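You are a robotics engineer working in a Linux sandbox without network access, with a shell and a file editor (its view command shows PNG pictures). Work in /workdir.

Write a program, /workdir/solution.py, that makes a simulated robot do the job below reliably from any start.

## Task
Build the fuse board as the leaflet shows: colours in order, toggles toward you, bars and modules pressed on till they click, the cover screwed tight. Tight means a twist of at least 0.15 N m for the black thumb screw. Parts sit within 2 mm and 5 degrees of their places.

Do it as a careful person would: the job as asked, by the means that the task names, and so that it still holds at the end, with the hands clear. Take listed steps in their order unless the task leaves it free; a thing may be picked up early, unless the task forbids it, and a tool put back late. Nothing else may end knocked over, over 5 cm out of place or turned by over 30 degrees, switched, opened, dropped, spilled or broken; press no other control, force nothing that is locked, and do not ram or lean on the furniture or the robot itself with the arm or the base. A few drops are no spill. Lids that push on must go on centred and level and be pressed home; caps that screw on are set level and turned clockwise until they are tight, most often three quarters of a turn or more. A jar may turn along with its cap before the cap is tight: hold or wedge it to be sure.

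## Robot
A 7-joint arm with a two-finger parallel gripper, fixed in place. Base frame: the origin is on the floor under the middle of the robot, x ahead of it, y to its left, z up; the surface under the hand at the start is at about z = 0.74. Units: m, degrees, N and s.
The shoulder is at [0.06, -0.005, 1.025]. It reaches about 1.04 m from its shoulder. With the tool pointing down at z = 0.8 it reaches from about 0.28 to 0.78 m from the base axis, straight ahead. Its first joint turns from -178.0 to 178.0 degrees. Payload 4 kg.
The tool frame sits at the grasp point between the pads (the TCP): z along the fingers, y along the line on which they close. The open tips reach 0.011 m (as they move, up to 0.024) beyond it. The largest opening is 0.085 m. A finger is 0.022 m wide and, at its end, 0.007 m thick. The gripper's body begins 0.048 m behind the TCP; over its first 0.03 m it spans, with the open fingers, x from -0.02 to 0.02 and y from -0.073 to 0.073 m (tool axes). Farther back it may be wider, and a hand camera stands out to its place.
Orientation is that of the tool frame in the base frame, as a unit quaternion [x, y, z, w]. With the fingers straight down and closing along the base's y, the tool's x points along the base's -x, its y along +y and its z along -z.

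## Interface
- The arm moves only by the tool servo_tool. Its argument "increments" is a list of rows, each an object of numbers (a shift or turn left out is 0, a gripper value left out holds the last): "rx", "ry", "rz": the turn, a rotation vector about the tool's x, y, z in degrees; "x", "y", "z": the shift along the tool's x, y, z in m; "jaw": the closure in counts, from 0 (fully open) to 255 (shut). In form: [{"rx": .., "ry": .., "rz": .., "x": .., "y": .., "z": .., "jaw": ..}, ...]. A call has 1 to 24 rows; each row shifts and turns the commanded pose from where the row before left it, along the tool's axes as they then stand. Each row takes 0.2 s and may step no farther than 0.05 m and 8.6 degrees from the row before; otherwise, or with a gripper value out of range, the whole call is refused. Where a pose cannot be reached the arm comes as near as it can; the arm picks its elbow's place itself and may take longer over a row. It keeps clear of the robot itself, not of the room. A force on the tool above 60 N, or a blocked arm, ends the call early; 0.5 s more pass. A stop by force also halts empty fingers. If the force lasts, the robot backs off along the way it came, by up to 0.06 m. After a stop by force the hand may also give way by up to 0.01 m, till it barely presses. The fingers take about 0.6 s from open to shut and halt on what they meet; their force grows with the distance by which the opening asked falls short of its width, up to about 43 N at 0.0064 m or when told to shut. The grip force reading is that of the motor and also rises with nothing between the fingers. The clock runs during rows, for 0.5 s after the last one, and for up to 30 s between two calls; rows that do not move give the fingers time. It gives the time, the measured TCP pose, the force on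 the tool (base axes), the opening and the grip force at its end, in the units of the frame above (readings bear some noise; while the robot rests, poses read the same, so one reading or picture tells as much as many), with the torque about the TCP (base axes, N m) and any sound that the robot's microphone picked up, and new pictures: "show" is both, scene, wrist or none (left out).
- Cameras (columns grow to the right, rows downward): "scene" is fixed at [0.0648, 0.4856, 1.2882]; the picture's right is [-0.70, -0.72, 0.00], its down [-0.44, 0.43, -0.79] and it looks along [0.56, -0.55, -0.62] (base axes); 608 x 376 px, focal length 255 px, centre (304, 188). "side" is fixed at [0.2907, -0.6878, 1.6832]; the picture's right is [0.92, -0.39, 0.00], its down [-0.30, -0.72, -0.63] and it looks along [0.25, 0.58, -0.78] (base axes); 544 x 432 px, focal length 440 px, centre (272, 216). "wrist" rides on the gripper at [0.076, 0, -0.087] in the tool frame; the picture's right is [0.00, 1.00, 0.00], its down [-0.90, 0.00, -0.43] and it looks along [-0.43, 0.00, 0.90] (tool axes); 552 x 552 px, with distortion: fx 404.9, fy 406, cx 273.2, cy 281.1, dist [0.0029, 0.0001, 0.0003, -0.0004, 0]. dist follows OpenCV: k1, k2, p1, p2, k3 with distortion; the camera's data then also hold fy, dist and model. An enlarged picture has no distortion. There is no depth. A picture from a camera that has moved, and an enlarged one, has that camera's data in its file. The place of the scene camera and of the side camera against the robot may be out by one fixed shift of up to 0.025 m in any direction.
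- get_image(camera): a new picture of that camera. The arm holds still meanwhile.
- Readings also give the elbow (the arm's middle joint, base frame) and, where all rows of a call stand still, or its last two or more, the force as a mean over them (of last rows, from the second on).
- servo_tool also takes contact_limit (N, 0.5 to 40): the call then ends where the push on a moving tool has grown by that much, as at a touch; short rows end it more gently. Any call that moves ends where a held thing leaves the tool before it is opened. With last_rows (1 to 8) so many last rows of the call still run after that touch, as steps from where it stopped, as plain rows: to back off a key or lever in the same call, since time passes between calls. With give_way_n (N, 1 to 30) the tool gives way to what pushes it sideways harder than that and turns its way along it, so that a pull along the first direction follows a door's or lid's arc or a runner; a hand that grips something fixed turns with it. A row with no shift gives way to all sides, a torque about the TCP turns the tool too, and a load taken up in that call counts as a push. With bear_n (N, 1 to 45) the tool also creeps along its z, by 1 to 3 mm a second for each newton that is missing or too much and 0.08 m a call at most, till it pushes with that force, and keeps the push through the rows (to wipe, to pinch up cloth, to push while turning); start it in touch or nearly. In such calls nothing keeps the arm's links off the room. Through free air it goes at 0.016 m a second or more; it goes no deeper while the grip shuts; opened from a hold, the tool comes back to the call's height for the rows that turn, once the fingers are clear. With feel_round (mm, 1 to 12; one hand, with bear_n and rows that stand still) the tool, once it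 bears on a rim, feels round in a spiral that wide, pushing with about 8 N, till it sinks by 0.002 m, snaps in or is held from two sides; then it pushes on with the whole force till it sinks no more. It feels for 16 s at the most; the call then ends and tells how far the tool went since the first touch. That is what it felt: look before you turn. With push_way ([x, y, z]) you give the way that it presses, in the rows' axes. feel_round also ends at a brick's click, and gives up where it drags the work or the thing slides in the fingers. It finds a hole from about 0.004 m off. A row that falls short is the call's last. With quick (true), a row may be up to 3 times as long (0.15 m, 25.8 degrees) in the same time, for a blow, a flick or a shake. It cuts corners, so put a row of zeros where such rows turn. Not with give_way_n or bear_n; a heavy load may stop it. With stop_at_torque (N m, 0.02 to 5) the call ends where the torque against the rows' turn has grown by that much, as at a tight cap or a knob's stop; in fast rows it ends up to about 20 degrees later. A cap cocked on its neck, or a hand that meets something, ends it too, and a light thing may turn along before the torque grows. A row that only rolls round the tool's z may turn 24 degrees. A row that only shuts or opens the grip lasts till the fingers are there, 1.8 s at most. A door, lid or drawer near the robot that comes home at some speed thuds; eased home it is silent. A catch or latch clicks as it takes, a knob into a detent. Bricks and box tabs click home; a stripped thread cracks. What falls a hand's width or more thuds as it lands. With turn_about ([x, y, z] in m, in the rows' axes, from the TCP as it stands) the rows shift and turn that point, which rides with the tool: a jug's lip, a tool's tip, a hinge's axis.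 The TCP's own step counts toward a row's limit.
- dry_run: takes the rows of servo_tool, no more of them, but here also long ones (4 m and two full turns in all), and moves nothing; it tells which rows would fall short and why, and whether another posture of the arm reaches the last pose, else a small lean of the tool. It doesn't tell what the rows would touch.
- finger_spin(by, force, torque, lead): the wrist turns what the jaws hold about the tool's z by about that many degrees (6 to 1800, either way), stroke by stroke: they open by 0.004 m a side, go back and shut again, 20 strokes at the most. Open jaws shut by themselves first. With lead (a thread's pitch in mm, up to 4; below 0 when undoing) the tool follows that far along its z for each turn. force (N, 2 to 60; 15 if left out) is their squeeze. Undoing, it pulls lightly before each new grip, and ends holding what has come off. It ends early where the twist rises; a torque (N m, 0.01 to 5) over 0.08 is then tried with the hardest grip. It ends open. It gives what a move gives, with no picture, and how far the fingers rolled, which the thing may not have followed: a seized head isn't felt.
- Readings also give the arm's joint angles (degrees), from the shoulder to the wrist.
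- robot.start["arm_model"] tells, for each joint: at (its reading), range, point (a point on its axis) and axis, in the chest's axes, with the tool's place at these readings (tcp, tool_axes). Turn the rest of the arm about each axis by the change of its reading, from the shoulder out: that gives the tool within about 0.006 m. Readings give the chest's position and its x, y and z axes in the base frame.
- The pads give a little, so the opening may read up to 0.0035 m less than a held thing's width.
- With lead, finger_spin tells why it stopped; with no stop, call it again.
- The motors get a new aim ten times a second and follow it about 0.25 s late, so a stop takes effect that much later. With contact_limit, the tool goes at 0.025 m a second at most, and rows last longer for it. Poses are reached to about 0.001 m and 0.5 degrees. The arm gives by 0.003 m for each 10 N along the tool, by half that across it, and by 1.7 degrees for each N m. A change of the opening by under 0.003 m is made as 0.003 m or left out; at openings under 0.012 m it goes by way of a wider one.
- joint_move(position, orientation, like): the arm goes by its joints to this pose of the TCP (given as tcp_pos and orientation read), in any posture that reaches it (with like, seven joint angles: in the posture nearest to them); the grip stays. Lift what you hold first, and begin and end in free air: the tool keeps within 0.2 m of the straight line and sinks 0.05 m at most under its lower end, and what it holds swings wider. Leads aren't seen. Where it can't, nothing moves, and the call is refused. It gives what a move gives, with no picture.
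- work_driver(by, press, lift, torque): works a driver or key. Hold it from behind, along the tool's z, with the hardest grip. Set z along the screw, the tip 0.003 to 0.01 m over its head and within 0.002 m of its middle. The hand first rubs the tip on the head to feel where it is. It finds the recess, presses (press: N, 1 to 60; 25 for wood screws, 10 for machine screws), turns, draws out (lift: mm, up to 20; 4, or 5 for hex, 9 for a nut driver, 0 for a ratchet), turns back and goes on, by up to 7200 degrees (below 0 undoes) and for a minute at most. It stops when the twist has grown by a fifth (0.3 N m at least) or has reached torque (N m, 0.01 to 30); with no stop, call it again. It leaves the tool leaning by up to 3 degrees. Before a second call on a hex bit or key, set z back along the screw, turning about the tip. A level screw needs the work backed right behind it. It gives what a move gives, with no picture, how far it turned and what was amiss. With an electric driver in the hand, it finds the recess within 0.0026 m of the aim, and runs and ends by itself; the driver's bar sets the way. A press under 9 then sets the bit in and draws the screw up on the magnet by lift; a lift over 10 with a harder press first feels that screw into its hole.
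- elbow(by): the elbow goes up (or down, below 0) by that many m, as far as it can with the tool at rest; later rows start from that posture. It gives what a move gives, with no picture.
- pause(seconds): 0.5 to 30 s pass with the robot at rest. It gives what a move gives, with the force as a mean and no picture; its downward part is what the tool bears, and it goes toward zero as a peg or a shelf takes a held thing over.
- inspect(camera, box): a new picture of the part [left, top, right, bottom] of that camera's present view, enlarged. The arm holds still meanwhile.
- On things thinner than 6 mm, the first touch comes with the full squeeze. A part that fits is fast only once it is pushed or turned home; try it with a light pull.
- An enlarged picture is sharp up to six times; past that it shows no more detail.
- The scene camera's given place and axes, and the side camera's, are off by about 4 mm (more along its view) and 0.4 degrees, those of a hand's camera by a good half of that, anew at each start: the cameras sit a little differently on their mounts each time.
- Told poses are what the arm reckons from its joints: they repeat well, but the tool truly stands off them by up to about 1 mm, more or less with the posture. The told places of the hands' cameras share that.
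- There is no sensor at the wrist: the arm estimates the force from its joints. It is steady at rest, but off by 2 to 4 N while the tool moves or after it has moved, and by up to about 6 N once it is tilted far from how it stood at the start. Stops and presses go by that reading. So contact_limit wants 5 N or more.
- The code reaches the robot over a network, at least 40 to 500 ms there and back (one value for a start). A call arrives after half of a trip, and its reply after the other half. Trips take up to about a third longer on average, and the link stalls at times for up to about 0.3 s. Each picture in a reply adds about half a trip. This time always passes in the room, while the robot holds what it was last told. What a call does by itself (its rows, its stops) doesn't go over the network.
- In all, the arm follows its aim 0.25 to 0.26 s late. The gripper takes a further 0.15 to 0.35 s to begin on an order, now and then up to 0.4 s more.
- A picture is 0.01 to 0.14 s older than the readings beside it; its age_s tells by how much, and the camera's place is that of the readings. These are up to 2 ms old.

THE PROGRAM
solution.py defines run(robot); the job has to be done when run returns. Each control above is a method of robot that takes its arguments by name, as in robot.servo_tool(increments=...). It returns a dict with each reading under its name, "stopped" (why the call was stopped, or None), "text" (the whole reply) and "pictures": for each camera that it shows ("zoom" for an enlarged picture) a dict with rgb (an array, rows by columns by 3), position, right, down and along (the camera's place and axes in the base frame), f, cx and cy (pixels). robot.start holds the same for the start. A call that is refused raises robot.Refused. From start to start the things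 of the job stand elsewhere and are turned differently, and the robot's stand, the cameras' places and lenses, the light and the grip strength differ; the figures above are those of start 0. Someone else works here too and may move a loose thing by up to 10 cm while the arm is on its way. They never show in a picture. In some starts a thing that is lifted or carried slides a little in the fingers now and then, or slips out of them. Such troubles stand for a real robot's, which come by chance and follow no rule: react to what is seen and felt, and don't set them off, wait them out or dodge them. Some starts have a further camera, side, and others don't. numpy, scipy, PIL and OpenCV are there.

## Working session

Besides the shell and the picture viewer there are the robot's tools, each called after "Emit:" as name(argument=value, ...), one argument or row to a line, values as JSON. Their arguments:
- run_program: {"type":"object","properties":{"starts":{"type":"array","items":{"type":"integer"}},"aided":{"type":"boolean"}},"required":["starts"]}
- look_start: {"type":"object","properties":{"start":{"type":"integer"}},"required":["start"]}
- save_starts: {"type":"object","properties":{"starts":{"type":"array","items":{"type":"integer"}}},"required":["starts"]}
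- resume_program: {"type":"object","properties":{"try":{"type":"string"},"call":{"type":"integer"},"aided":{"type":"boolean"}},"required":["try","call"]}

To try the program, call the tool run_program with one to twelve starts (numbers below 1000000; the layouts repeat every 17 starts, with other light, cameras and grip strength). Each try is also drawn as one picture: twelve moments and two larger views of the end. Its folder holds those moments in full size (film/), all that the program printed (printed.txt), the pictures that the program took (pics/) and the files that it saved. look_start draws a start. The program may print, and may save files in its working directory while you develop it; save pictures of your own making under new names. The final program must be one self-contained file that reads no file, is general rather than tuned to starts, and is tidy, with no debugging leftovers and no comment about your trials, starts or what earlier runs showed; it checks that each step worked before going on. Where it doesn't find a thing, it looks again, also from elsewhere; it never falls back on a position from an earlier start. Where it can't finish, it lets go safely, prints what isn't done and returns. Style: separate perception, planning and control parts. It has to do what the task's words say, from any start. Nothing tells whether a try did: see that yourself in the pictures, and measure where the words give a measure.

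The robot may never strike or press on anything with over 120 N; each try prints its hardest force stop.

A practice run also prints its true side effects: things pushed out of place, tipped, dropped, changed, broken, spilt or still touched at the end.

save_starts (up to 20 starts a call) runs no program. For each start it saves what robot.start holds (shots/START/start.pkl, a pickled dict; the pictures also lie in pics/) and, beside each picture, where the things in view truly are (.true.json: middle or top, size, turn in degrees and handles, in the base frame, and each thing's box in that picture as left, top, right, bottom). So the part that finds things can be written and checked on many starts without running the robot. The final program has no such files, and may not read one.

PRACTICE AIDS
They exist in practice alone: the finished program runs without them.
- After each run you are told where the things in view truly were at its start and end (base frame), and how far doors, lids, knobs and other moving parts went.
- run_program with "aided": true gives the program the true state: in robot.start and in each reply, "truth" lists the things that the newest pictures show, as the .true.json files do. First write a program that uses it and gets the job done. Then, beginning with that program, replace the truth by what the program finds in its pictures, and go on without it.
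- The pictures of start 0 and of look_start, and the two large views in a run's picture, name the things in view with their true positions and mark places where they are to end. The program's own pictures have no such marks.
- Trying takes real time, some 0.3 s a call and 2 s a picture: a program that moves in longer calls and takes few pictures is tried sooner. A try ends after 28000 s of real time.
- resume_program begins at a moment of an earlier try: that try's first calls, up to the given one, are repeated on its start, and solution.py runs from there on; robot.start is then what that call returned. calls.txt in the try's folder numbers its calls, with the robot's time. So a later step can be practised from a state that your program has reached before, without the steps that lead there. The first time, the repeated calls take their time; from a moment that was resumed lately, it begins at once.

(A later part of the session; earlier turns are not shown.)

```bash
cd /workdir; awk '/== 2 /,/== 3 /' runs/026_start114/log.txt | cut -c1-180 | head -120; python dev/ins.py 026_start114 bar
```

```text
== 2 fit the blue bar call 58 t 139.4 cpu 28 pics 22
   #59 146s se21  [ 508.3 -363.   866.6] e2.6/0.5  F [ 1.2  1.2 -0.9] w85.3 q[-50  44 -30  83  41  56  94]  
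   #60 146s se1  [ 505.9 -362.8  868.7] e0.8/0.3  F [ 2.3  1.2 -1. ] w85.3 q[-50  44 -30  84  41  55  93]  
   #62 152s se24  [ 500.6 -404.   865.6] e0.9/0.3  F [ 0.9  2.7 -1.7] w85.3 q[-52  60 -12  44   0  89   7]  
   #63 153s se1  [ 500.9 -405.1  866.7] e0.8/0.4  F [ 1.6  0.6 -1.6] w85.3 q[-52  60 -12  44  -1  90   6]  
 refine blue bar [61, 64] [ 506.4 -379.3  757.8   90.    -0.1    0.1] -> [ 506.5 -379.   757.4   90.     0.     0.1] sight2.0 agr0.66 new0.38 sup0.62 mk0.70
 pick blue bar [  0.    0.   29.9 180.    0.  180. ] w14 c0.5 lean0
   #65 157s se13  [ 505.9 -379.3  822.5] e0.8/0.2  F [ 1.4 -1.5 -3.1] w30.0 q[-38  49   5  73  -4  58 -46]  
 last_look 66 [ 0.2 -0.3  0. ] sight1.00 agr0.52 sup0.67
   #67 159s se2 cont=12 [ 506.1 -379.1  813.4] e0.6/0.2  F [ 0.9  0.5 -1.6] w30.0   
   #68 160s se4 cont=8.0 [ 507.1 -379.6  800.5] e0.4/0.2  F [ 2.7  0.6 -0.9] w30.0   
   #69 161s se4 cont=8.0 [ 506.4 -379.1  786.7] e0.6/0.3  F [ 1.4  0.5 -0.5] w30.0   
   #70 163s se1  [ 506.5 -379.   786.9] e0.4/0.3  F [ 1.4  0.5 -0.4] w14.0 q[-38  52   5  74  -5  54 -46]  
   #71 165s se6 cont=20 [ 506.6 -378.8  817.6] e0.5/0.3  F [ 0.7  0.3 -4.7] w14.0   
 hold 72 [ 0.1 -0.1 -0.4  0.  -0.   0. ] sup0.63 agr0.51
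   #73 170s se24  [568.8 -74.5 823.7] e2.4/0.1  F [ 1.6  1.7 -0.6] w14.0 q[ -6  41   4  90  -4  49 -78]  
   #74 171s se1  [568.6 -74.7 819.8] e1.8/0.1  F [0.6 2.1 0.2] w14.0 q[ -6  42   4  90  -4  48 -78]  
 hold 75 [-0.  -0.   0.  -0.1 -0.   0. ] sup0.59 agr0.48
 adjust [-0.3  0.   0.3 -0.1] gain0.82 err0.5
 line_up lean0 sight0.14 agr0.27 sup0.72 case [ 520.4 -131.3  -90.1] doubt0.5
   #76 172s se1 cont=8.0 [569.6 -75.2 816.5] e1.9/0.2 rel[-0.   0.3 15.1] F [0.7 1.3 0.8] w14.0   
   #77 173s se1 cont=8.0 [569.7 -75.1 815.4] e1.3/0.2 rel[-0.1  0.4 14. ] F [0.5 1.6 0.4] w14.0   
   #78 174s se1 cont=8.0 [568.6 -75.6 812.9] e1.6/0.2 rel[ 0.4 -0.7 11.5] F [ 1.5  0.6 -0.8] w14.0   
   #79 174s se1 cont=8.0 [568.9 -75.5 810. ] e2.0/0.3 rel[ 0.3 -0.4  8.6] F [ 0.6  1.2 -0.4] w14.0   
   #80 176s se5 cont=7 [569.4 -75.6 809.9] e11.7/0.2 rel[0.4 0.1 8.5] F [ 1.2  2.3 -0.4] w14.0  TOUCH 
   #81 177s se5 cont=11 [570.  -75.2 809.9] e13.5/0.3 rel[-0.   0.7  8.5] F [ 0.9  2.7 -0.6] w14.0  TOUCH 
   #82 179s se5 cont=15 [570.  -75.2 809.9] e13.5/0.2 rel[-0.   0.7  8.5] F [ 1.4  2.7 -1.6] w14.0  TOUCH 
   #83 180s se3 bear=2 [569.9 -75.  809.9] e0.2/0.2 rel[-0.2  0.5  8.5] F [2.  1.9 2.8] w14.0   
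   #84 181s se3  [569.7 -75.3 819.2] e2.2/0.2 rel[ 0.1  0.4 17.8] F [ 1.1  1.8 -4.9] w14.0 q[ -5  42   5  90  -4  48 -78]  
   #85 182s se4  [569.5 -75.3 821.1] e0.3/0.1 rel[ 0.1  0.2 19.7] F [ 2.1  1.6 -5.4] w14.0 q[ -5  41   5  90  -4  48 -78]  
 hold 86 [-0.  -0.   0.  -0.1 -0.1 -0. ] sup0.60 agr0.48
 adjust [ 0.2  0.2  0.3 -0. ] gain0.69 err0.5
 line_up lean0 sight0.15 agr0.29 sup0.70 case [ 520.3 -131.2  -90.1] doubt0.4
   #87 184s se1 cont=8.0 [568.7 -73.7 818.7] e0.5/0.1 rel[-1.4 -0.5 17.3] F [ 2.   0.4 -3.2] w14.0   
   #88 184s se1 cont=8.0 [569.  -74.  816.1] e0.5/0.1 rel[-1.1 -0.2 14.7] F [ 2.   0.4 -3.4] w14.0   
   #89 185s se1 cont=8.0 [569.1 -73.9 813. ] e0.5/0.2 rel[-1.2 -0.1 11.6] F [ 1.5  1.2 -2.4] w14.0   
   #90 186s se1 cont=8.0 [569.6 -74.  810.5] e0.5/0.2 rel[-1.1  0.4  9.1] F [ 1.5  2.  -2.1] w14.0   
   #91 187s se5 cont=7 [569.8 -74.4 810. ] e13.7/0.1 rel[-0.7  0.6  8.6] F [ 1.5  1.9 -1.9] w14.0  TOUCH 
   #92 189s se5 cont=11 [569.9 -74.4 809.9] e13.5/0.1 rel[-0.7  0.7  8.5] F [ 1.9  1.8 -2.2] w14.0  TOUCH 
   #93 190s se5 cont=15 [569.8 -74.4 809.9] e13.5/0.2 rel[-0.7  0.6  8.5] F [ 1.5  1.5 -2.4] w14.0  TOUCH 
   #94 208s se8 bear=9 feel=3 [570.7 -70.9 809.3] e3.7/0.9 rel[-4.2  1.5  7.9] F [0.3 1.4 5.6] w14.0   {'the tool went since the first touch': [0.0007, 0.0031, -0.0007]}
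   #95 209s se5 cont=7 [569.8 -70.9 808.8] e12.4/0.7 rel[-4.2  0.6  7.4] F [1.4 2.1 0.3] w14.0  TOUCH 
   #96 210s se3 bear=2 [570.9 -70.8 808.7] e1.1/0.3 rel[-4.3  1.7  7.3] F [1.7 2.5 1.8] w14.0   
   #97 211s se3  [571.5 -71.  820.5] e1.1/0.0 rel[-4.1  2.3 19.1] F [ 0.3  2.4 -2.2] w14.0 q[ -3  42   7  90  -6  48 -78]  
   #98 213s se4  [569.2 -75.7 820.8] e0.8/0.2 rel[ 0.6  0.  19.4] F [ 0.1  3.4 -1.6] w14.0 q[ -4  42   7  91  -6  48 -77]  
 hold 99 [-0.1 -0.1 -0.8 -0.1  0.5  0.1] sup0.61 agr0.53
 adjust [ 0.1  0.1  0.3 -0. ] gain0.68 err0.5
 line_up lean0 sight0.16 agr0.29 sup0.71 case [ 520.2 -131.1  -90.1] doubt0.4
   #100 214s se1 cont=8.0 [568.8 -75.3 817.1] e1.8/0.5 rel[ 0.2 -0.3 16.5] F [-0.3  2.5 -0.5] w14.0   
   #101 214s se1 cont=8.0 [567.3 -74.6 815.3] e0.8/0.6 rel[-0.5 -1.8 14.7] F [ 1.4  1.2 -0.7] w14.0   
   #102 215s se1 cont=8.0 [567.9 -75.1 812.3] e1.1/0.5 rel[-0.  -1.2 11.7] F [ 2.6  1.2 -2.4] w14.0   
   #103 216s se1 cont=8.0 [567.8 -75.3 809.1] e1.5/0.2 rel[ 0.2 -1.3  8.5] F [ 4.8  0.8 -3. ] w14.0   
   #104 217s se5 cont=7 [568.3 -75.3 808.9] e11.7/0.2 rel[ 0.2 -0.8  8.3] F [ 3.   1.2 -2.5] w14.0  TOUCH 
   #105 219s se5 cont=11 [568.6 -75.7 808.8] e13.2/0.0 rel[ 0.6 -0.5  8.2] F [ 2.5  1.2 -2.4] w14.0  TOUCH 
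   #106 220s se5 cont=15 [568.8 -75.6 808.8] e13.2/0.1 rel[ 0.5 -0.3  8.2] F [ 3.3  2.5 -1.6] w14.0  TOUCH 
   #107 238s se8 bear=9 feel=3 [568.1 -71.9 808.2] e3.8/1.1 rel[-3.2 -1.   7.6] F [-0.3  0.9  8.4] w14.0   {'the tool went since the first touch': [-0.0004, 0.0035, -0.0007]}
   #108 239s se5 cont=7 [568.  -71.9 808.1] e12.5/0.8 rel[-3.2 -1.1  7.5] F [0.2 1.6 1.7] w14.0  TOUCH 
   #109 240s se3 bear=2 [568.8 -72.4 808.4] e1.0/0.7 rel[-2.7 -0.3  7.8] F [1.2 0.3 0. ] w14.0   
   #110 241s se3  [569.3 -72.1 820.6] e0.6/0.1 rel[-3.   0.2 20. ] F [ 0.7  1.5 -3.2] w14.0 q[ -3  41   8  91  -8  48 -75]  
   #111 244s se9  [568.8 -72.1 892.7] e0.4/0.2 rel[-3.1 -0.3 92.1] F [ 0.6  0.8 -3.8] w14.0 q[ -3  36   9  86  -7  58 -76]  
 put_down [ 506.5 -379.   757.4   90.     0.     0.1] lean0
   #112 248s se19  [ 505.9 -378.   816.1] e0.9/0.3 rel[303.  -62.4  15.6] F [ 1.9  0.4 -1. ] w14.0 q[-36  50   9  74  -8  57 -44]  
   #113 250s se7 cont=10 [ 506.1 -378.3  789.9] e0.5/0.3 rel[303.3 -62.2 -10.6] F [ 2.2  1.5 -1.7] w14.0   
   #114 253s se14 cont=6 [ 506.  -378.4  785.5] e6.7/0.3 rel[303.4 -62.3 -15. ] F [1.9 2.  0.5] w14.0  TOUCH 
   #115 254s se1  [ 506.  -378.4  785.4] e0.1/0.0 rel[303.4 -62.3 -15.1] F [ 2.3  2.  -0.2] w30.0 q[-36  52   9  75  -9  54 -43]  
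   #116 256s se4  [ 506.2 -377.9  820.5] e0.7/0.1 rel[302.9 -62.1  20. ] F [ 1.   2.2 -2.2] w30.0 q[-36  49   9  74  -9  58 -44]  
   #117 258s se8  [ 505.4 -378.6  867. ] e0.6/0.1 rel[303.6 -62.9  66.5] F [-0.1  1.9 -1.4] w30.0 q[-36  46  10  71  -8  64 -44]  
   #118 262s se17  [ 555.9 -196.8  976.4] e1.4/0.2 rel[121.6 -12.9 175.8] F [ 2.7 -0.1 -1.7] w85.3 q[-26  43   1  58  -9  92 -32]  
   #120 267s se21  [542.9 -51.6 973.4] e1.3/0.4 rel[-23.5 -26.2 172.7] F [ 1.6  1.1 -1.2] w85.3 q[ -4  30 -14  85  27  72  14]  
   #122 271s se16  [453.1 -26.4 949.2] e1.6/0.2 rel[ -48.5 -116.1  148.5] F [ 1.5  0.6 -0.8] w85.3 q[ -4  15 -27 120  49  50  57]  
 refine case [119, 121, 123] [ 520.2 -131.1  739.3  -90.1    0.     0. ] -> [ 520.4 -130.9  739.1  -90.1    0.    -0. ] sight2.8 agr0.85 new0.79 sup0.72 mk1.00
!! #123 Could not fit the blue bar yet: it does not go in.
   #124 277s se21  [ 505.8 -361.5  866.9] e0.7/0.2 rel[286.4 -62.9  66.4] F [-0.7  0.3 -1. ] w85.3 q[-43  42 -18  85  32  51  99]  
   #126 283s se24  [ 501.2 -403.5  864.7] e0.7/0.2 rel[328.4 -67.5  64.2] F [ 0.9  1.2 -3.8] w85.3 q[-48  60   0  45 -10  89  12]  
   #127 284s se1  [ 501.  -403.8  865.6] e0.6/0.2 rel[328.7 -67.7  65.1] F [ 0.   1.3 -3. ] w85.3 q[-48  60   0  44 -10  90  10]  
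 refine blue bar [125, 128] [ 506.2 -378.5  757.2   89.8    0.     0.1] -> [ 506.8 -378.3  757.6   90.     0.1    0.1] sight2.0 agr0.65 new0.38 sup0.63 mk0.70
 pick blue bar [  0.    0.   29.9   0.    0.  180. ] w14 c0.5 lean0
   #129 290s se23  [ 506.3 -378.2  822.1] e0.8/0.4  F [ 0.9  0.7 -0.1] w30.0 q[-53  52 -25  72  23  60 115]  
 last_look 130 [-0.  -0.6  0.1] sight1.00 agr0.61 sup0.64
   #131 291s se2 cont=12 [ 506.4 -378.5  813.4] e0.6/0.2  F [ 0.8  0.2 -0.3] w29.5   
   #132 292s se4 cont=8.0 [ 506.1 -378.5  800. ] e1.3/0.3  F [ 1.2 -0.1 -0.3] w29.5   
   #133 294s se4 cont=8.0 [ 507.1 -378.8  787.2] e0.9/0.4  F [ 1.2 -0.2 -1.7] w29.5   
   #134 295s se1  [ 507.  -378.8  787.1] e1.0/0.2  F [ 1.5  0.4 -1.6] w14.0 q[-52  55 -24  74  24  56 114]  
   #135 297s se6 cont=20 [ 507.5 -379.1  818.1] e0.2/0.2  F [ 3.3  0.3 -5.4] w14.0   
 hold 136 [ 0.2 -0.   0.2  0.2  0.1 -0.3] sup0.58 agr0.58
   #137 303s se24  [ 568.3 -184.6  891.4] e1.5/0.2  F [ 2.   1.2 -2. ] w14.0 q[-19  39   2  80  -2  62  -3]  
   #138 307s se17  [569.1 -74.  820.9] e1.2/0.4  F [ 1.7 -0.5 -1. ] w14.0 q[  2  42  17  90 -15  50 -69]  
 hold 139 [ 0.1 -0.  -0.3 -0.   0.   0.1] sup0.60 agr0.55
 adjust [ 0.4 -0.1  0.5 -0.1] gain0.82 err0.5
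 line_up lean0 sight0.15 agr0.26 sup0.65 case [ 520.2 -131.2  -90.1] doubt0.5
   #140 308s se1 cont=8.0 [570.4 -74.6 817.5] e1.6/0.4 rel[-0.4  1.1 16. ] F [ 1.4  0.3 -0.6] w14.0   
   #141 308s se1 cont=8.0 [570.6 -74.8 815.6] e1.4/0.3 rel[-0.2  1.3 14.1] F [ 1.1  1.1 -1.6] w14.0   
   #142 309s se1 cont=8.0 [570.4 -74.3 813.1] e1.9/0.4 rel[-0.7  1.1 11.6] F [ 0.8  1.1 -1.8] w14.0   
   #143 310s se1 cont=8.0 [570.3 -75.4 810.3] e1.7/0.4 rel[0.4 1.  8.8] F [ 0.6  1.3 -2.7] w14.0   
   #144 311s se5 cont=7 [570.5 -75.5 809.8] e12.1/0.4 rel[0.5 1.2 8.3] F [ 0.7  0.6 -2.3] w14.0  TOUCH 
   #145 313s se5 cont=11 [570.8 -75.5 809.8] e13.3/0.0 rel[0.5 1.5 8.3] F [ 1.3  0.6 -1.5] w14.0  TOUCH 
   #146 314s se5 cont=15 [571.5 -75.3 809.8] e13.3/0.0 rel[0.3 2.2 8.3] F [ 1.6 -0.2 -1.9] w14.0  TOUCH 
   #147 331s se8 bear=9 feel=3 [571.4 -72.1 809.3] e3.2/1.1 rel[-2.9  2.1  7.8] F [-0.8 -1.2  6.8] w14.0   {'the tool went since the first touch': [0.0002, 0.0035, -0.0005]}
   #148 333s se5 cont=7 [570.7 -72.4 809.4] e12.9/1.1 rel[-2.6  1.4  7.9] F [-0.2 -1.   0.4] w14.0  TOUCH 
   #149 334s se3 bear=2 [571.6 -72.1 809.5] e1.0/0.0 rel[-2.9  2.3  8. ] F [-0.5 -1.2  2.7] w14.0   
   #150 335s se3  [571.8 -72.1 819.1] e2.4/0.2 rel[-2.9  2.5 17.6] F [ 0.7  0.1 -3.1] w14.0 q[  2  43  18  90 -16  50 -69]  
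   #151 337s se4  [569.  -74.5 821.3] e0.6/0.3 rel[-0.5 -0.3 19.8] F [ 2.3 -0.5 -2.4] w14.0 q[  2  42  18  90 -16  50 -69]  
 hold 152 [ 0.1 -0.  -0.7 -0.   0.   0.2] sup0.61 agr0.57
 adjust [ 0.3 -0.2  0.3 -0. ] gain0.69 err0.5
 line_up lean0 sight0.15 agr0.28 sup0.67 case [ 520.1 -131.4  -90.1] doubt0.4
   #153 338s se1 cont=8.0 [568.9 -76.3 818.5] e0.5/0.5 rel[ 1.2 -0.2 17.7] F [ 0.9  0.  -1.1] w14.0   
   #154 338s se1 cont=8.0 [569.3 -76.6 816.2] e0.6/0.1 rel[ 1.5  0.2 15.4] F [ 1.3  0.3 -1.3] w14.0   
   #155 339s se1 cont=8.0 [569.5 -76.7 812. ] e0.4/0.1 rel[ 1.6  0.4 11.2] F [ 1.9  0.6 -1.7] w14.0   
   #156 340s se1 cont=8.0 [568.6 -75.9 809.7] e0.7/0.1 rel[ 0.8 -0.5  8.9] F [ 1.8  0.1 -1.4] w14.0   
   #157 341s se5 cont=7 [569.1 -76.1 809.3] e13.3/0.1 rel[ 1.  -0.   8.5] F [ 1.4 -0.3 -0.5] w14.0  TOUCH 
   #158 343s se5 cont=11 [569.5 -76.4 809.5] e13.7/0.0 rel[1.3 0.4 8.7] F [ 1.8 -0.7 -0.9] w14.0  TOUCH 
   #159 344s se5 cont=15 [569.5 -76.4 809.5] e13.7/0.2 rel[1.3 0.4 8.7] F [ 3.2  0.3 -1. ] w14.0  TOUCH 
   #160 361s se8 bear=9 feel=3 [570.3 -73.1 808.7] e3.5/1.1 rel[-2.   1.2  7.9] F [-2.  -0.1  6.3] w14.0   {'the tool went since the first touch': [0.0007, 0.0033, -0.0006]}
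   #161 363s se5 cont=7 [570.2 -73.1 808.7] e12.9/1.1 rel[-2.   1.1  7.9] F [-0.6  0.9  0.6] w14.0  TOUCH 
   #162 364s se3 bear=2 [570.6 -72.5 808.7] e0.7/0.2 rel[-2.6  1.5  7.9] F [-0.4  0.2  2.8] w14.0   
   #163 365s se3  [570.5 -72.3 819. ] e1.8/0.0 rel[-2.8  1.4 18.2] F [ 1.1  0.8 -3.2] w14.0 q[  3  43  18  90 -17  50 -68]  
   #164 366s se4  [569.3 -75.  819.3] e1.5/0.2 rel[-0.1  0.2 18.5] F [ 0.2  1.6 -3.1] w14.0 q[  2  42  18  90 -17  50 -68]  
 hold 165 [ 0.1 -0.1 -0.8 -0.1 -0.   0. ] sup0.62 agr0.58
 adjust [-0.1  0.4  0.3 -0. ] gain0.68 err0.5
 line_up lean0 sight0.14 agr0.28 sup0.67 case [ 520.3 -131.3  -90.2] doubt0.4
026_start114
   blue bar #75/0 L(-0.3,0).72 T(0.4,0.1,8.5) T(-0,0.7,8.5) T(-0,0.7,8.5)
   blue bar #86/0 L(0.2,0.2).70 T(-0.7,0.6,8.6) T(-0.7,0.7,8.5) T(-0.7,0.6,8.5) F(-4.2,1.5,7.9) T(-4.2,0.6,7.4)
   blue bar #99/0 L(0.1,0.1).71 T(0.2,-0.8,8.3) T(0.6,-0.5,8.2) T(0.5,-0.3,8.2) F(-3.2,-1,7.6) T(-3.2,-1.1,7.5) T(303.4,-62.3,-15)
   blue bar #139/0 L(0.4,-0.1).65 T(0.5,1.2,8.3) T(0.5,1.5,8.3) T(0.3,2.2,8.3) F(-2.9,2.1,7.8) T(-2.6,1.4,7.9)
   blue bar #152/0 L(0.3,-0.2).67 T(1,-0,8.5) T(1.3,0.4,8.7) T(1.3,0.4,8.7) F(-2,1.2,7.9) T(-2,1.1,7.9)
   blue bar #165/0 L(-0.1,0.4).67 T(0.3,0.6,8.8) T(0.3,1.1,8.6) T(0.2,0.8,8.6) F(-0.2,-3,8.2) T(-1,-3,8.1) T(304.2,-60.9,-7.2)
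   blue bar #207/15 L(0.4,-0.1).68 T(-1.1,-1.3,8.5) T(-1.1,-1.3,8.5) T(-0.8,-0.8,8.5) F(-1.3,-3.7,8.1) T(-2.1,-4,7.9)
   blue bar #220/16 L(0.1,-0.1).69 T(-0.8,1.8,8.2) T(-0.8,2,8.2) T(-0.8,2.1,8.2) F(-4.5,1.4,7.8) T(-4.1,1.4,7.8)
   blue bar #233/16 L(0,-0.1).68 T(-2.3,0.7,8.2) T(-2.2,0.7,8.2) T(-2.2,0.9,8.2) F(-5.8,1.3,8.2) T(-6.1,1.6,8.2) T(295.9,-62.5,-14.9)
   blue bar #274/15 L(-0.5,0.1).70 T(1.6,0.2,8) T(2.4,0.6,7.9) T(2.3,0.4,7.8) F(-0.1,-1.2,1.4) T(-0.1,-1.2,1.3) felt(-0.2,0.6)
```

```bash
cd /workdir; ls; wc -l src/*; cat mk.sh
```

```text
__pycache__
dev
mk.sh
pics
runs
shots
solution.py
src
start0
v
   304 src/a_geometry.py
   270 src/b_parts.py
   124 src/c_arm.py
   467 src/d_vision.py
   339 src/e_scene.py
   473 src/f_plan.py
   187 src/g_control.py
   603 src/h_job.py
  2767 total
#!/bin/bash
# dev build: mk.sh [extra files]; final build: mk.sh final
cd /workdir
if [ "$1" = final ]; then cat src/*.py > solution.py; else cat src/*.py dev/hooks.py "$@" > solution.py; fi
python -m pyflakes solution.py 2>/dev/null | grep -v -e redefinition -e "imported but unused" | head; python -m py_compile solution.py
```

```bash
cd /workdir; diff -r /tmp/src_026 src
```

```text
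diff -r /tmp/src_026/b_parts.py src/b_parts.py
180c180,181
<         return self.shape.boxes.at(self.frame)
---
>         """What has to be kept clear of. A loose screw topples at a touch and rolls away, so it gets a wide berth."""
>         return self.shape.boxes.at(self.frame).grown(5 * MM if self.kind is SCREW and self.seat is None else 0)
diff -r /tmp/src_026/f_plan.py src/f_plan.py
304c304,306
<         return costs.min(0), costs.argmin(0)
---
>         way_in = [raised(twins[0], height) for height in np.linspace(0, seat.depth + 0.03, 8)]
>         loose = sum((part.boxes for part in self.scene.loose(thing)), Boxes.none())
>         return costs.min(0) + crowding(thing.shape.boxes.clearance(way_in, loose).min() - 2 * MM), costs.argmin(0)
diff -r /tmp/src_026/h_job.py src/h_job.py
274c274
<                 hand.lower(hand.hold.thing.boxes.lowest() - TABLE_Z + 5 * MM, 6)
---
>                 hand.lower(hand.hold.boxes.at(hand.tool).lowest() - TABLE_Z + 5 * MM, 6)
```

```bash
cd /workdir; cat src/h_job.py | head -320
```

```text
# ======================================================================================
# Control: going, looking and handling
# ======================================================================================


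class Worker:
    """Looks for things, takes them up and sets them down."""

    def __init__(self, robot):
        self.hand, self.arm, self.scene = Hand(robot), Arm(robot.start), Scene()
        self.camera, self.router = Camera(self.hand), Router(self.arm, self.scene)
        self.planner = Planner(self.router)
        self.sweeps = 0

    # ---- going

    def travel(self, goal, opening=None, tolerance=0.0):
        """Goes by a clear way; if the arm falls short, it takes up a fresh posture and tries once more."""
        hand = self.hand
        heavy = bool(hand.hold) and hand.hold.thing.kind is CASE
        pace = 0.5 if heavy else 1.0
        if hand.wound_up and not heavy:
            self.stretch(goal)
        for last in (heavy, True):
            corners = self.router.route(hand.aim, goal, max(hand.opening, opening or 0), hand.hold, low=heavy)
            if corners and (hand.follow(corners, opening, pace) or gap(hand.tool, goal)[0] < tolerance):
                return
            if last or (corners and hand.stopped):
                raise Setback((hand.stopped or "the arm fell short") if corners else "there is no clear way")
            self.stretch(goal)

    def stretch(self, toward):
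        """Rises well clear of everything, and brings the arm into its easiest posture there.

        A wound-up wrist may have to get there by way of a pose in which it is nearly straight."""
        self.withdraw()
        bearing, *_, roll = polar(toward)
        roll = np.clip(roll, -1.6, 1.6)
        rest, straight = unpolar([(bearing, 0.42, 1.06, 0, 0, roll), (bearing, 0.6, 1.06, 0, -0.8, roll)])
        self.hand.follow([self.router.via(self.hand.aim, 1.0, 0.55)])
        for tool in (rest, straight, rest):
            if self.hand.jump(tool, self.arm.postures(tool)[0][0]) and tool is rest:
                return
        self.hand.follow([rest])

    def withdraw(self):
        """Rises until the hand, and what it holds, is above all things on the table; the case stays low."""
        hand = self.hand
        rise = CRUISE_Z - laden_boxes(FULL_OPENING, hand.hold).at(hand.aim).lowest()
        if rise > 0 and not (hand.hold and hand.hold.thing.kind is CASE):
            first = raised(hand.aim, min(rise, 0.02))
            hand.follow([first, self.router.via(first, hand.aim[2, 3] + rise + MM, 1)])
        hand.anchor()

    def overhead(self, bearing, radius, height, slant):
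        """The tool pose that has the camera at this place, looking down and outward by the slant."""
        swing = turn(Z, bearing)
        camera = pose(swing @ (radius, 0, height) + ARM_AXIS, swing @ turn(Y, -slant) @ np.c_[-Y, -X, -Z])
        return camera @ inverse(self.camera.mount)

    # ---- looking

    def sweep_table(self):
        """Pictures of the whole table, taken from other places each time."""
        hand = self.hand
        side = 1 if hand.tool[1, 3] > 0 else -1
        aside, inward = ((0, 0), (11, 0.05), (-11, 0.1))[self.sweeps % 3]
        self.sweeps += 1
        stations = ([(side * bearing + aside, 0.44 - inward / 2, 1.17, 3) for bearing in (45, 22, 0, -22, -45)]
                    + [(side * bearing + aside, 0.69 - inward, 1.15, 150 * inward) for bearing in (-42, -21, 0, 21, 42)]
                    + [(aside, 0.56, 1.17, 26)])
        first = self.overhead(*stations[0])
        hand.jump(first, self.arm.postures(first)[0][0])
        pictures = []
        for station in stations:
            hand.follow([self.overhead(*station)], FULL_OPENING)
            pictures.append(self.camera.snap())
        return pictures

    def survey(self):
        """Gets to know the camera and the table, and takes stock of what is on it."""
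        camera, scene = self.camera, self.scene
        pictures = self.sweep_table()
        camera.gains = colour_gains(pictures)
        self.calibrate()
        pictures = [Picture(p.rgb, p.frame @ camera.correction, p.focal, p.centre, p.tool, p.opening, camera.gains)
                    for p in pictures]
        grid, bare = mat_map(pictures[:-1])
        scene.table = Table(grid[bare][:, :2])
        scene.take_stock(pictures)
        for last in (False, False, True):
            for thing in scene.loose():
                if thing.doubt >= GRAVE_DOUBT and not scene.is_nested(thing):
                    pictures += self.verify(thing)
            if last or not scene.missing(scene.things):
                break
            pictures += self.sweep_table() if self.sweeps < 2 else []
            scene.review(pictures, SEARCH_AREA)

    def verify(self, thing):
        """Takes a closer look at a doubtful find; returns the pictures if they disprove it."""
        pictures = []
        try:
            self.examine(thing, 2, pictures)
        except Setback:
            self.get_clear()
        return pictures if thing.frame is None else []

    def calibrate(self):
        """Finds the camera's true place from the finger pads."""
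        for bearing in (0, 25, -25):
            self.hand.follow(list(unpolar([math.radians(bearing), 0.36, 0.95, 0, 0, 0])), 0.045)
            self.hand.set_opening(0.045)
            correction = camera_correction(self.camera.snap(carry(self.hand.tool, (0, 0, 0.005)), 0.04))
            if correction is not None:
                self.camera.correction = correction
                return

    def look_at(self, thing, count, before=()):
        """Close pictures of a thing from sides that differ, also from those of earlier pictures."""
        pictures, eyes = [], [picture.eye for picture in before]
        for tool in self.router.viewpoints(thing, self.camera.mount, self.hand.hold, self.hand.aim, count, eyes):
            self.travel(tool, FULL_OPENING, tolerance=0.03)
            pictures.append(self.camera.snap(thing.middle, thing.shape.radius + 0.018))
        return pictures

    def look_for(self, thing):
        """Looks round where a thing was last seen, and then over the whole table."""
        if thing.last_seen is not None:
            spot, pictures = Thing(SPOT, pose((*thing.last_seen[:2], TABLE_Z))), []
            thing.last_seen = None
            for reach in (0.14, 0.24):
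                pictures += self.look_at(spot, 3, pictures)
                self.scene.review(pictures, around(spot.middle, reach))
                if any(t.kind is thing.kind and t.seat is None for t in self.scene.others()):
                    return
        self.stretch(self.hand.aim)
        self.scene.review(self.sweep_table(), SEARCH_AREA)

    def find(self, thing):
        """Makes sure that a large thing's place is known."""
        if thing.frame is None:
            self.look_for(thing)
            if thing.frame is None:
                raise Setback(f"the {thing.kind.name} is not to be seen")
            self.examine(thing, 3)
        return thing

    def examine(self, thing, count=2, pictures=None):
        """Finds a thing's pose from close pictures, with more of them if in doubt; returns the pictures."""
        pictures = [] if pictures is None else pictures
        for more in (count, 2):
            pictures += self.look_at(thing, more, pictures)
            fit = self.scene.refine(thing, pictures)
            if fit is not None:
                as_thought = thing.kind.gap(fit.frame, thing.frame)[1] < 15
                thing.frame, thing.doubt = fit.frame, 0.9 * MM
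                if plausible(fit, 0.55 if as_thought else 0.7):
                    break
        if fit is None:
            thing.lose()
            raise Setback("it is not where it was")
        self.scene.touch_up(pictures, thing)
        return pictures

    def check_hold(self, radius=0.0):
        """Finds how the held thing sits in the fingers now; returns the picture."""
        hold = self.hand.hold
        thing, before = hold.thing, hold.frame
        picture = self.camera.snap(thing.middle, max(thing.shape.radius + 0.012, radius))
        fit = self.scene.in_hand(hold, picture)
        if fit is None:
            raise Setback("it does not sit in the fingers as it should")
        thing.frame = fit.as_seen_in(picture)
        hold.frame = inverse(picture.tool) @ thing.frame
        distance, angle = gap(inverse(before), inverse(hold.frame))
        if distance > 3.5 * MM or angle > 6:
            raise Surprise("it slid in the fingers")
        return picture

    # ---- handling

    def last_look(self, thing):
        """From just above a thing: its pose as seen from there, or None if it does not seem to be there."""
        picture = self.camera.snap(thing.middle, thing.shape.radius + 0.012)
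        views = self.scene.views([picture], thing)
        fit = Fit(thing.kind, thing.frame, views, UNMOVED, pose(thing.middle), (2.5, 1.5, 0.8, 0.5))
        return None if fit.sight > 0.15 and (fit.support < 0.38 or fit.agreement < 0.3) else fit.as_seen_in(picture)

    def pick(self, thing, grip):
        """Takes a thing by a grip, and lifts it a little."""
        hand, frame, width = self.hand, grip.frames[0], grip.widths[0]
        opening = self.planner.widest(thing.frame @ frame, width, thing)
        self.travel(backed(thing.frame @ frame, STAND_OFF), opening)
        seen = self.last_look(thing)
        if seen is None:
            before = thing.frame
            self.withdraw()
            self.examine(thing)
            if gap(before, thing.frame, thing.shape.middle)[0] > 2 * MM or thing.kind.gap(before, thing.frame)[1] > 4:
                raise Setback("it has been moved")
            seen = before
            self.travel(backed(seen @ frame, STAND_OFF), opening)
        tool = seen @ frame
        there = self.scoop(tool, thing) if opening - width < 3 * MM else self.reach(tool)
        if there:
            hand.set_opening(max(width - 8 * MM, 0))
        if not there or not -4 * MM < hand.opening - width < 2.5 * MM:
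            self.back_off(opening)
            raise Setback("the fingers did not get hold of it")
        between_pads = twist(inverse(hand.tool) @ tool) * (1, 0, 1, 0, 1, 0)
        hand.hold = Hold(thing, untwist(between_pads) @ inverse(frame), width)
        if thing.kind is CASE:
            hand.line(raised(hand.aim, 0.012), 0.006)
        elif not hand.line(raised(hand.aim, 0.03), 0.005, contact_limit=20):
            self.let_go()
            raise Setback("it is caught on something")

    def reach(self, tool):
        """Brings the open fingers down round a thing; False if something kept them from it."""
        hand, way = self.hand, tool[:3, 2]
        hand.line(backed(tool, 0.026), 0.005, contact_limit=12)
        return hand.steer(tool, way, 2) or gap(hand.tool, tool)[0] < 2 * MM or hand.steer(tool, way, 1, 10)

    def scoop(self, tool, thing):
        """Gets the fingers round a thing that barely fits; False if something kept them from it."""
        hand = self.hand
        beside, *onward = self.planner.scoop(tool, thing)
        hand.line(backed(beside, 0.025), 0.005)
        if not hand.steer(beside, beside[:3, 2], 2) and gap(hand.tool, beside)[0] > 2.5 * MM:
            return False
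        hand.servo([hand.aim @ inverse(beside) @ step for step in onward], contact_limit=10)
        return gap(hand.tool, tool)[1] < 3.5

    def put_down(self, frame, check=True):
        """Lowers the held thing to a pose until it touches, and lets go."""
        hand, hold = self.hand, self.hand.hold
        height = 0.012 if hold.thing.kind is CASE else 0.03
        self.travel(raised(frame @ inverse(hold.frame), height))
        if check:
            self.check_hold()
        tool = frame @ inverse(hold.frame)
        if hand.line(raised(tool, 4 * MM), 0.004, contact_limit=10):
            hand.lower(0.011, 6, 0.8 * MM)
        if check and hand.tool[2, 3] - tool[2, 3] > 6 * MM:
            self.scene.strays.append(Thing(hold.thing.kind, frame))
            raise Setback("something is in the way")
        self.let_go()

    def let_go(self):
        hand, hold = self.hand, self.hand.hold
        hand.hold = None
        self.back_off(self.planner.widest(hand.tool, hold.width, hold.thing))

    def back_off(self, opening):
        self.hand.set_opening(opening)
        self.hand.line(backed(self.hand.aim, STAND_OFF), 0.01)
        self.hand.anchor()
        self.withdraw()

    def get_clear(self):
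        """After a setback: sets down what is held, and brings the hand into free air."""
        hand = self.hand
        for _ in range(3):
                self.withdraw()
                if hand.hold:
                    self.put_down(self.planner.any_rest(hand.hold), check=False)
                return
            if hand.hold:
                hand.lower(hand.hold.boxes.at(hand.tool).lowest() - TABLE_Z + 5 * MM, 6)
                self.let_go()


# ======================================================================================
# The job
# ======================================================================================

MOST_ATTEMPTS = 20
TIGHT_TORQUE = 0.33
STIFF_TORQUE = 0.4
LOW_HOVER = 0.016
# Where to aim, in mm from the seat, after each miss.
NUDGES = ((0, 0), (-1, 0), (0, -1.3), (0, 1.3), (1.3, 0), (0, 0), (-1, -1.5), (-1, 1.5), (-2, 0), (2, 0))


class Builder(Worker):
    """Builds the board, step by step."""

    def __init__(self, robot):
        super().__init__(robot)
        self.seats = leaflet_seats(self.scene.case)
        self.shunned, self.failures = [], collections.Counter()
        self.in_work = self.from_rest = None
        self.clicks_before = 0

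    @property
    def clicked(self):
        """Whether a click has been heard in the present step."""
        return self.hand.clicks > self.clicks_before

    def steps(self):
        """The leaflet's steps in their order. Each is called until it tells that it is done."""
        fits = [(f"fit the {seat.kind.name}", functools.partial(self.fill, seat)) for seat in self.seats]
        turning = [("stand the case facing the robot", self.square_case)]
        screwing = [("tighten the thumb screw", functools.partial(self.tighten, seat))
                    for seat in self.seats if seat.kind is SCREW]
        first_module = next(k for k, seat in enumerate(self.seats) if seat.kind in MODULES)
        return turning + fits[:first_module] + turning + fits[first_module:] + screwing

    def build(self):
        """Returns the names of the steps that are not done."""
        steps = [("look the table over", lambda: self.survey() or True)] + self.steps()
        for k, (name, step) in enumerate(steps):
            if not self.persist(name, step):
                return [name for name, _ in steps[k:]]
        return []
```

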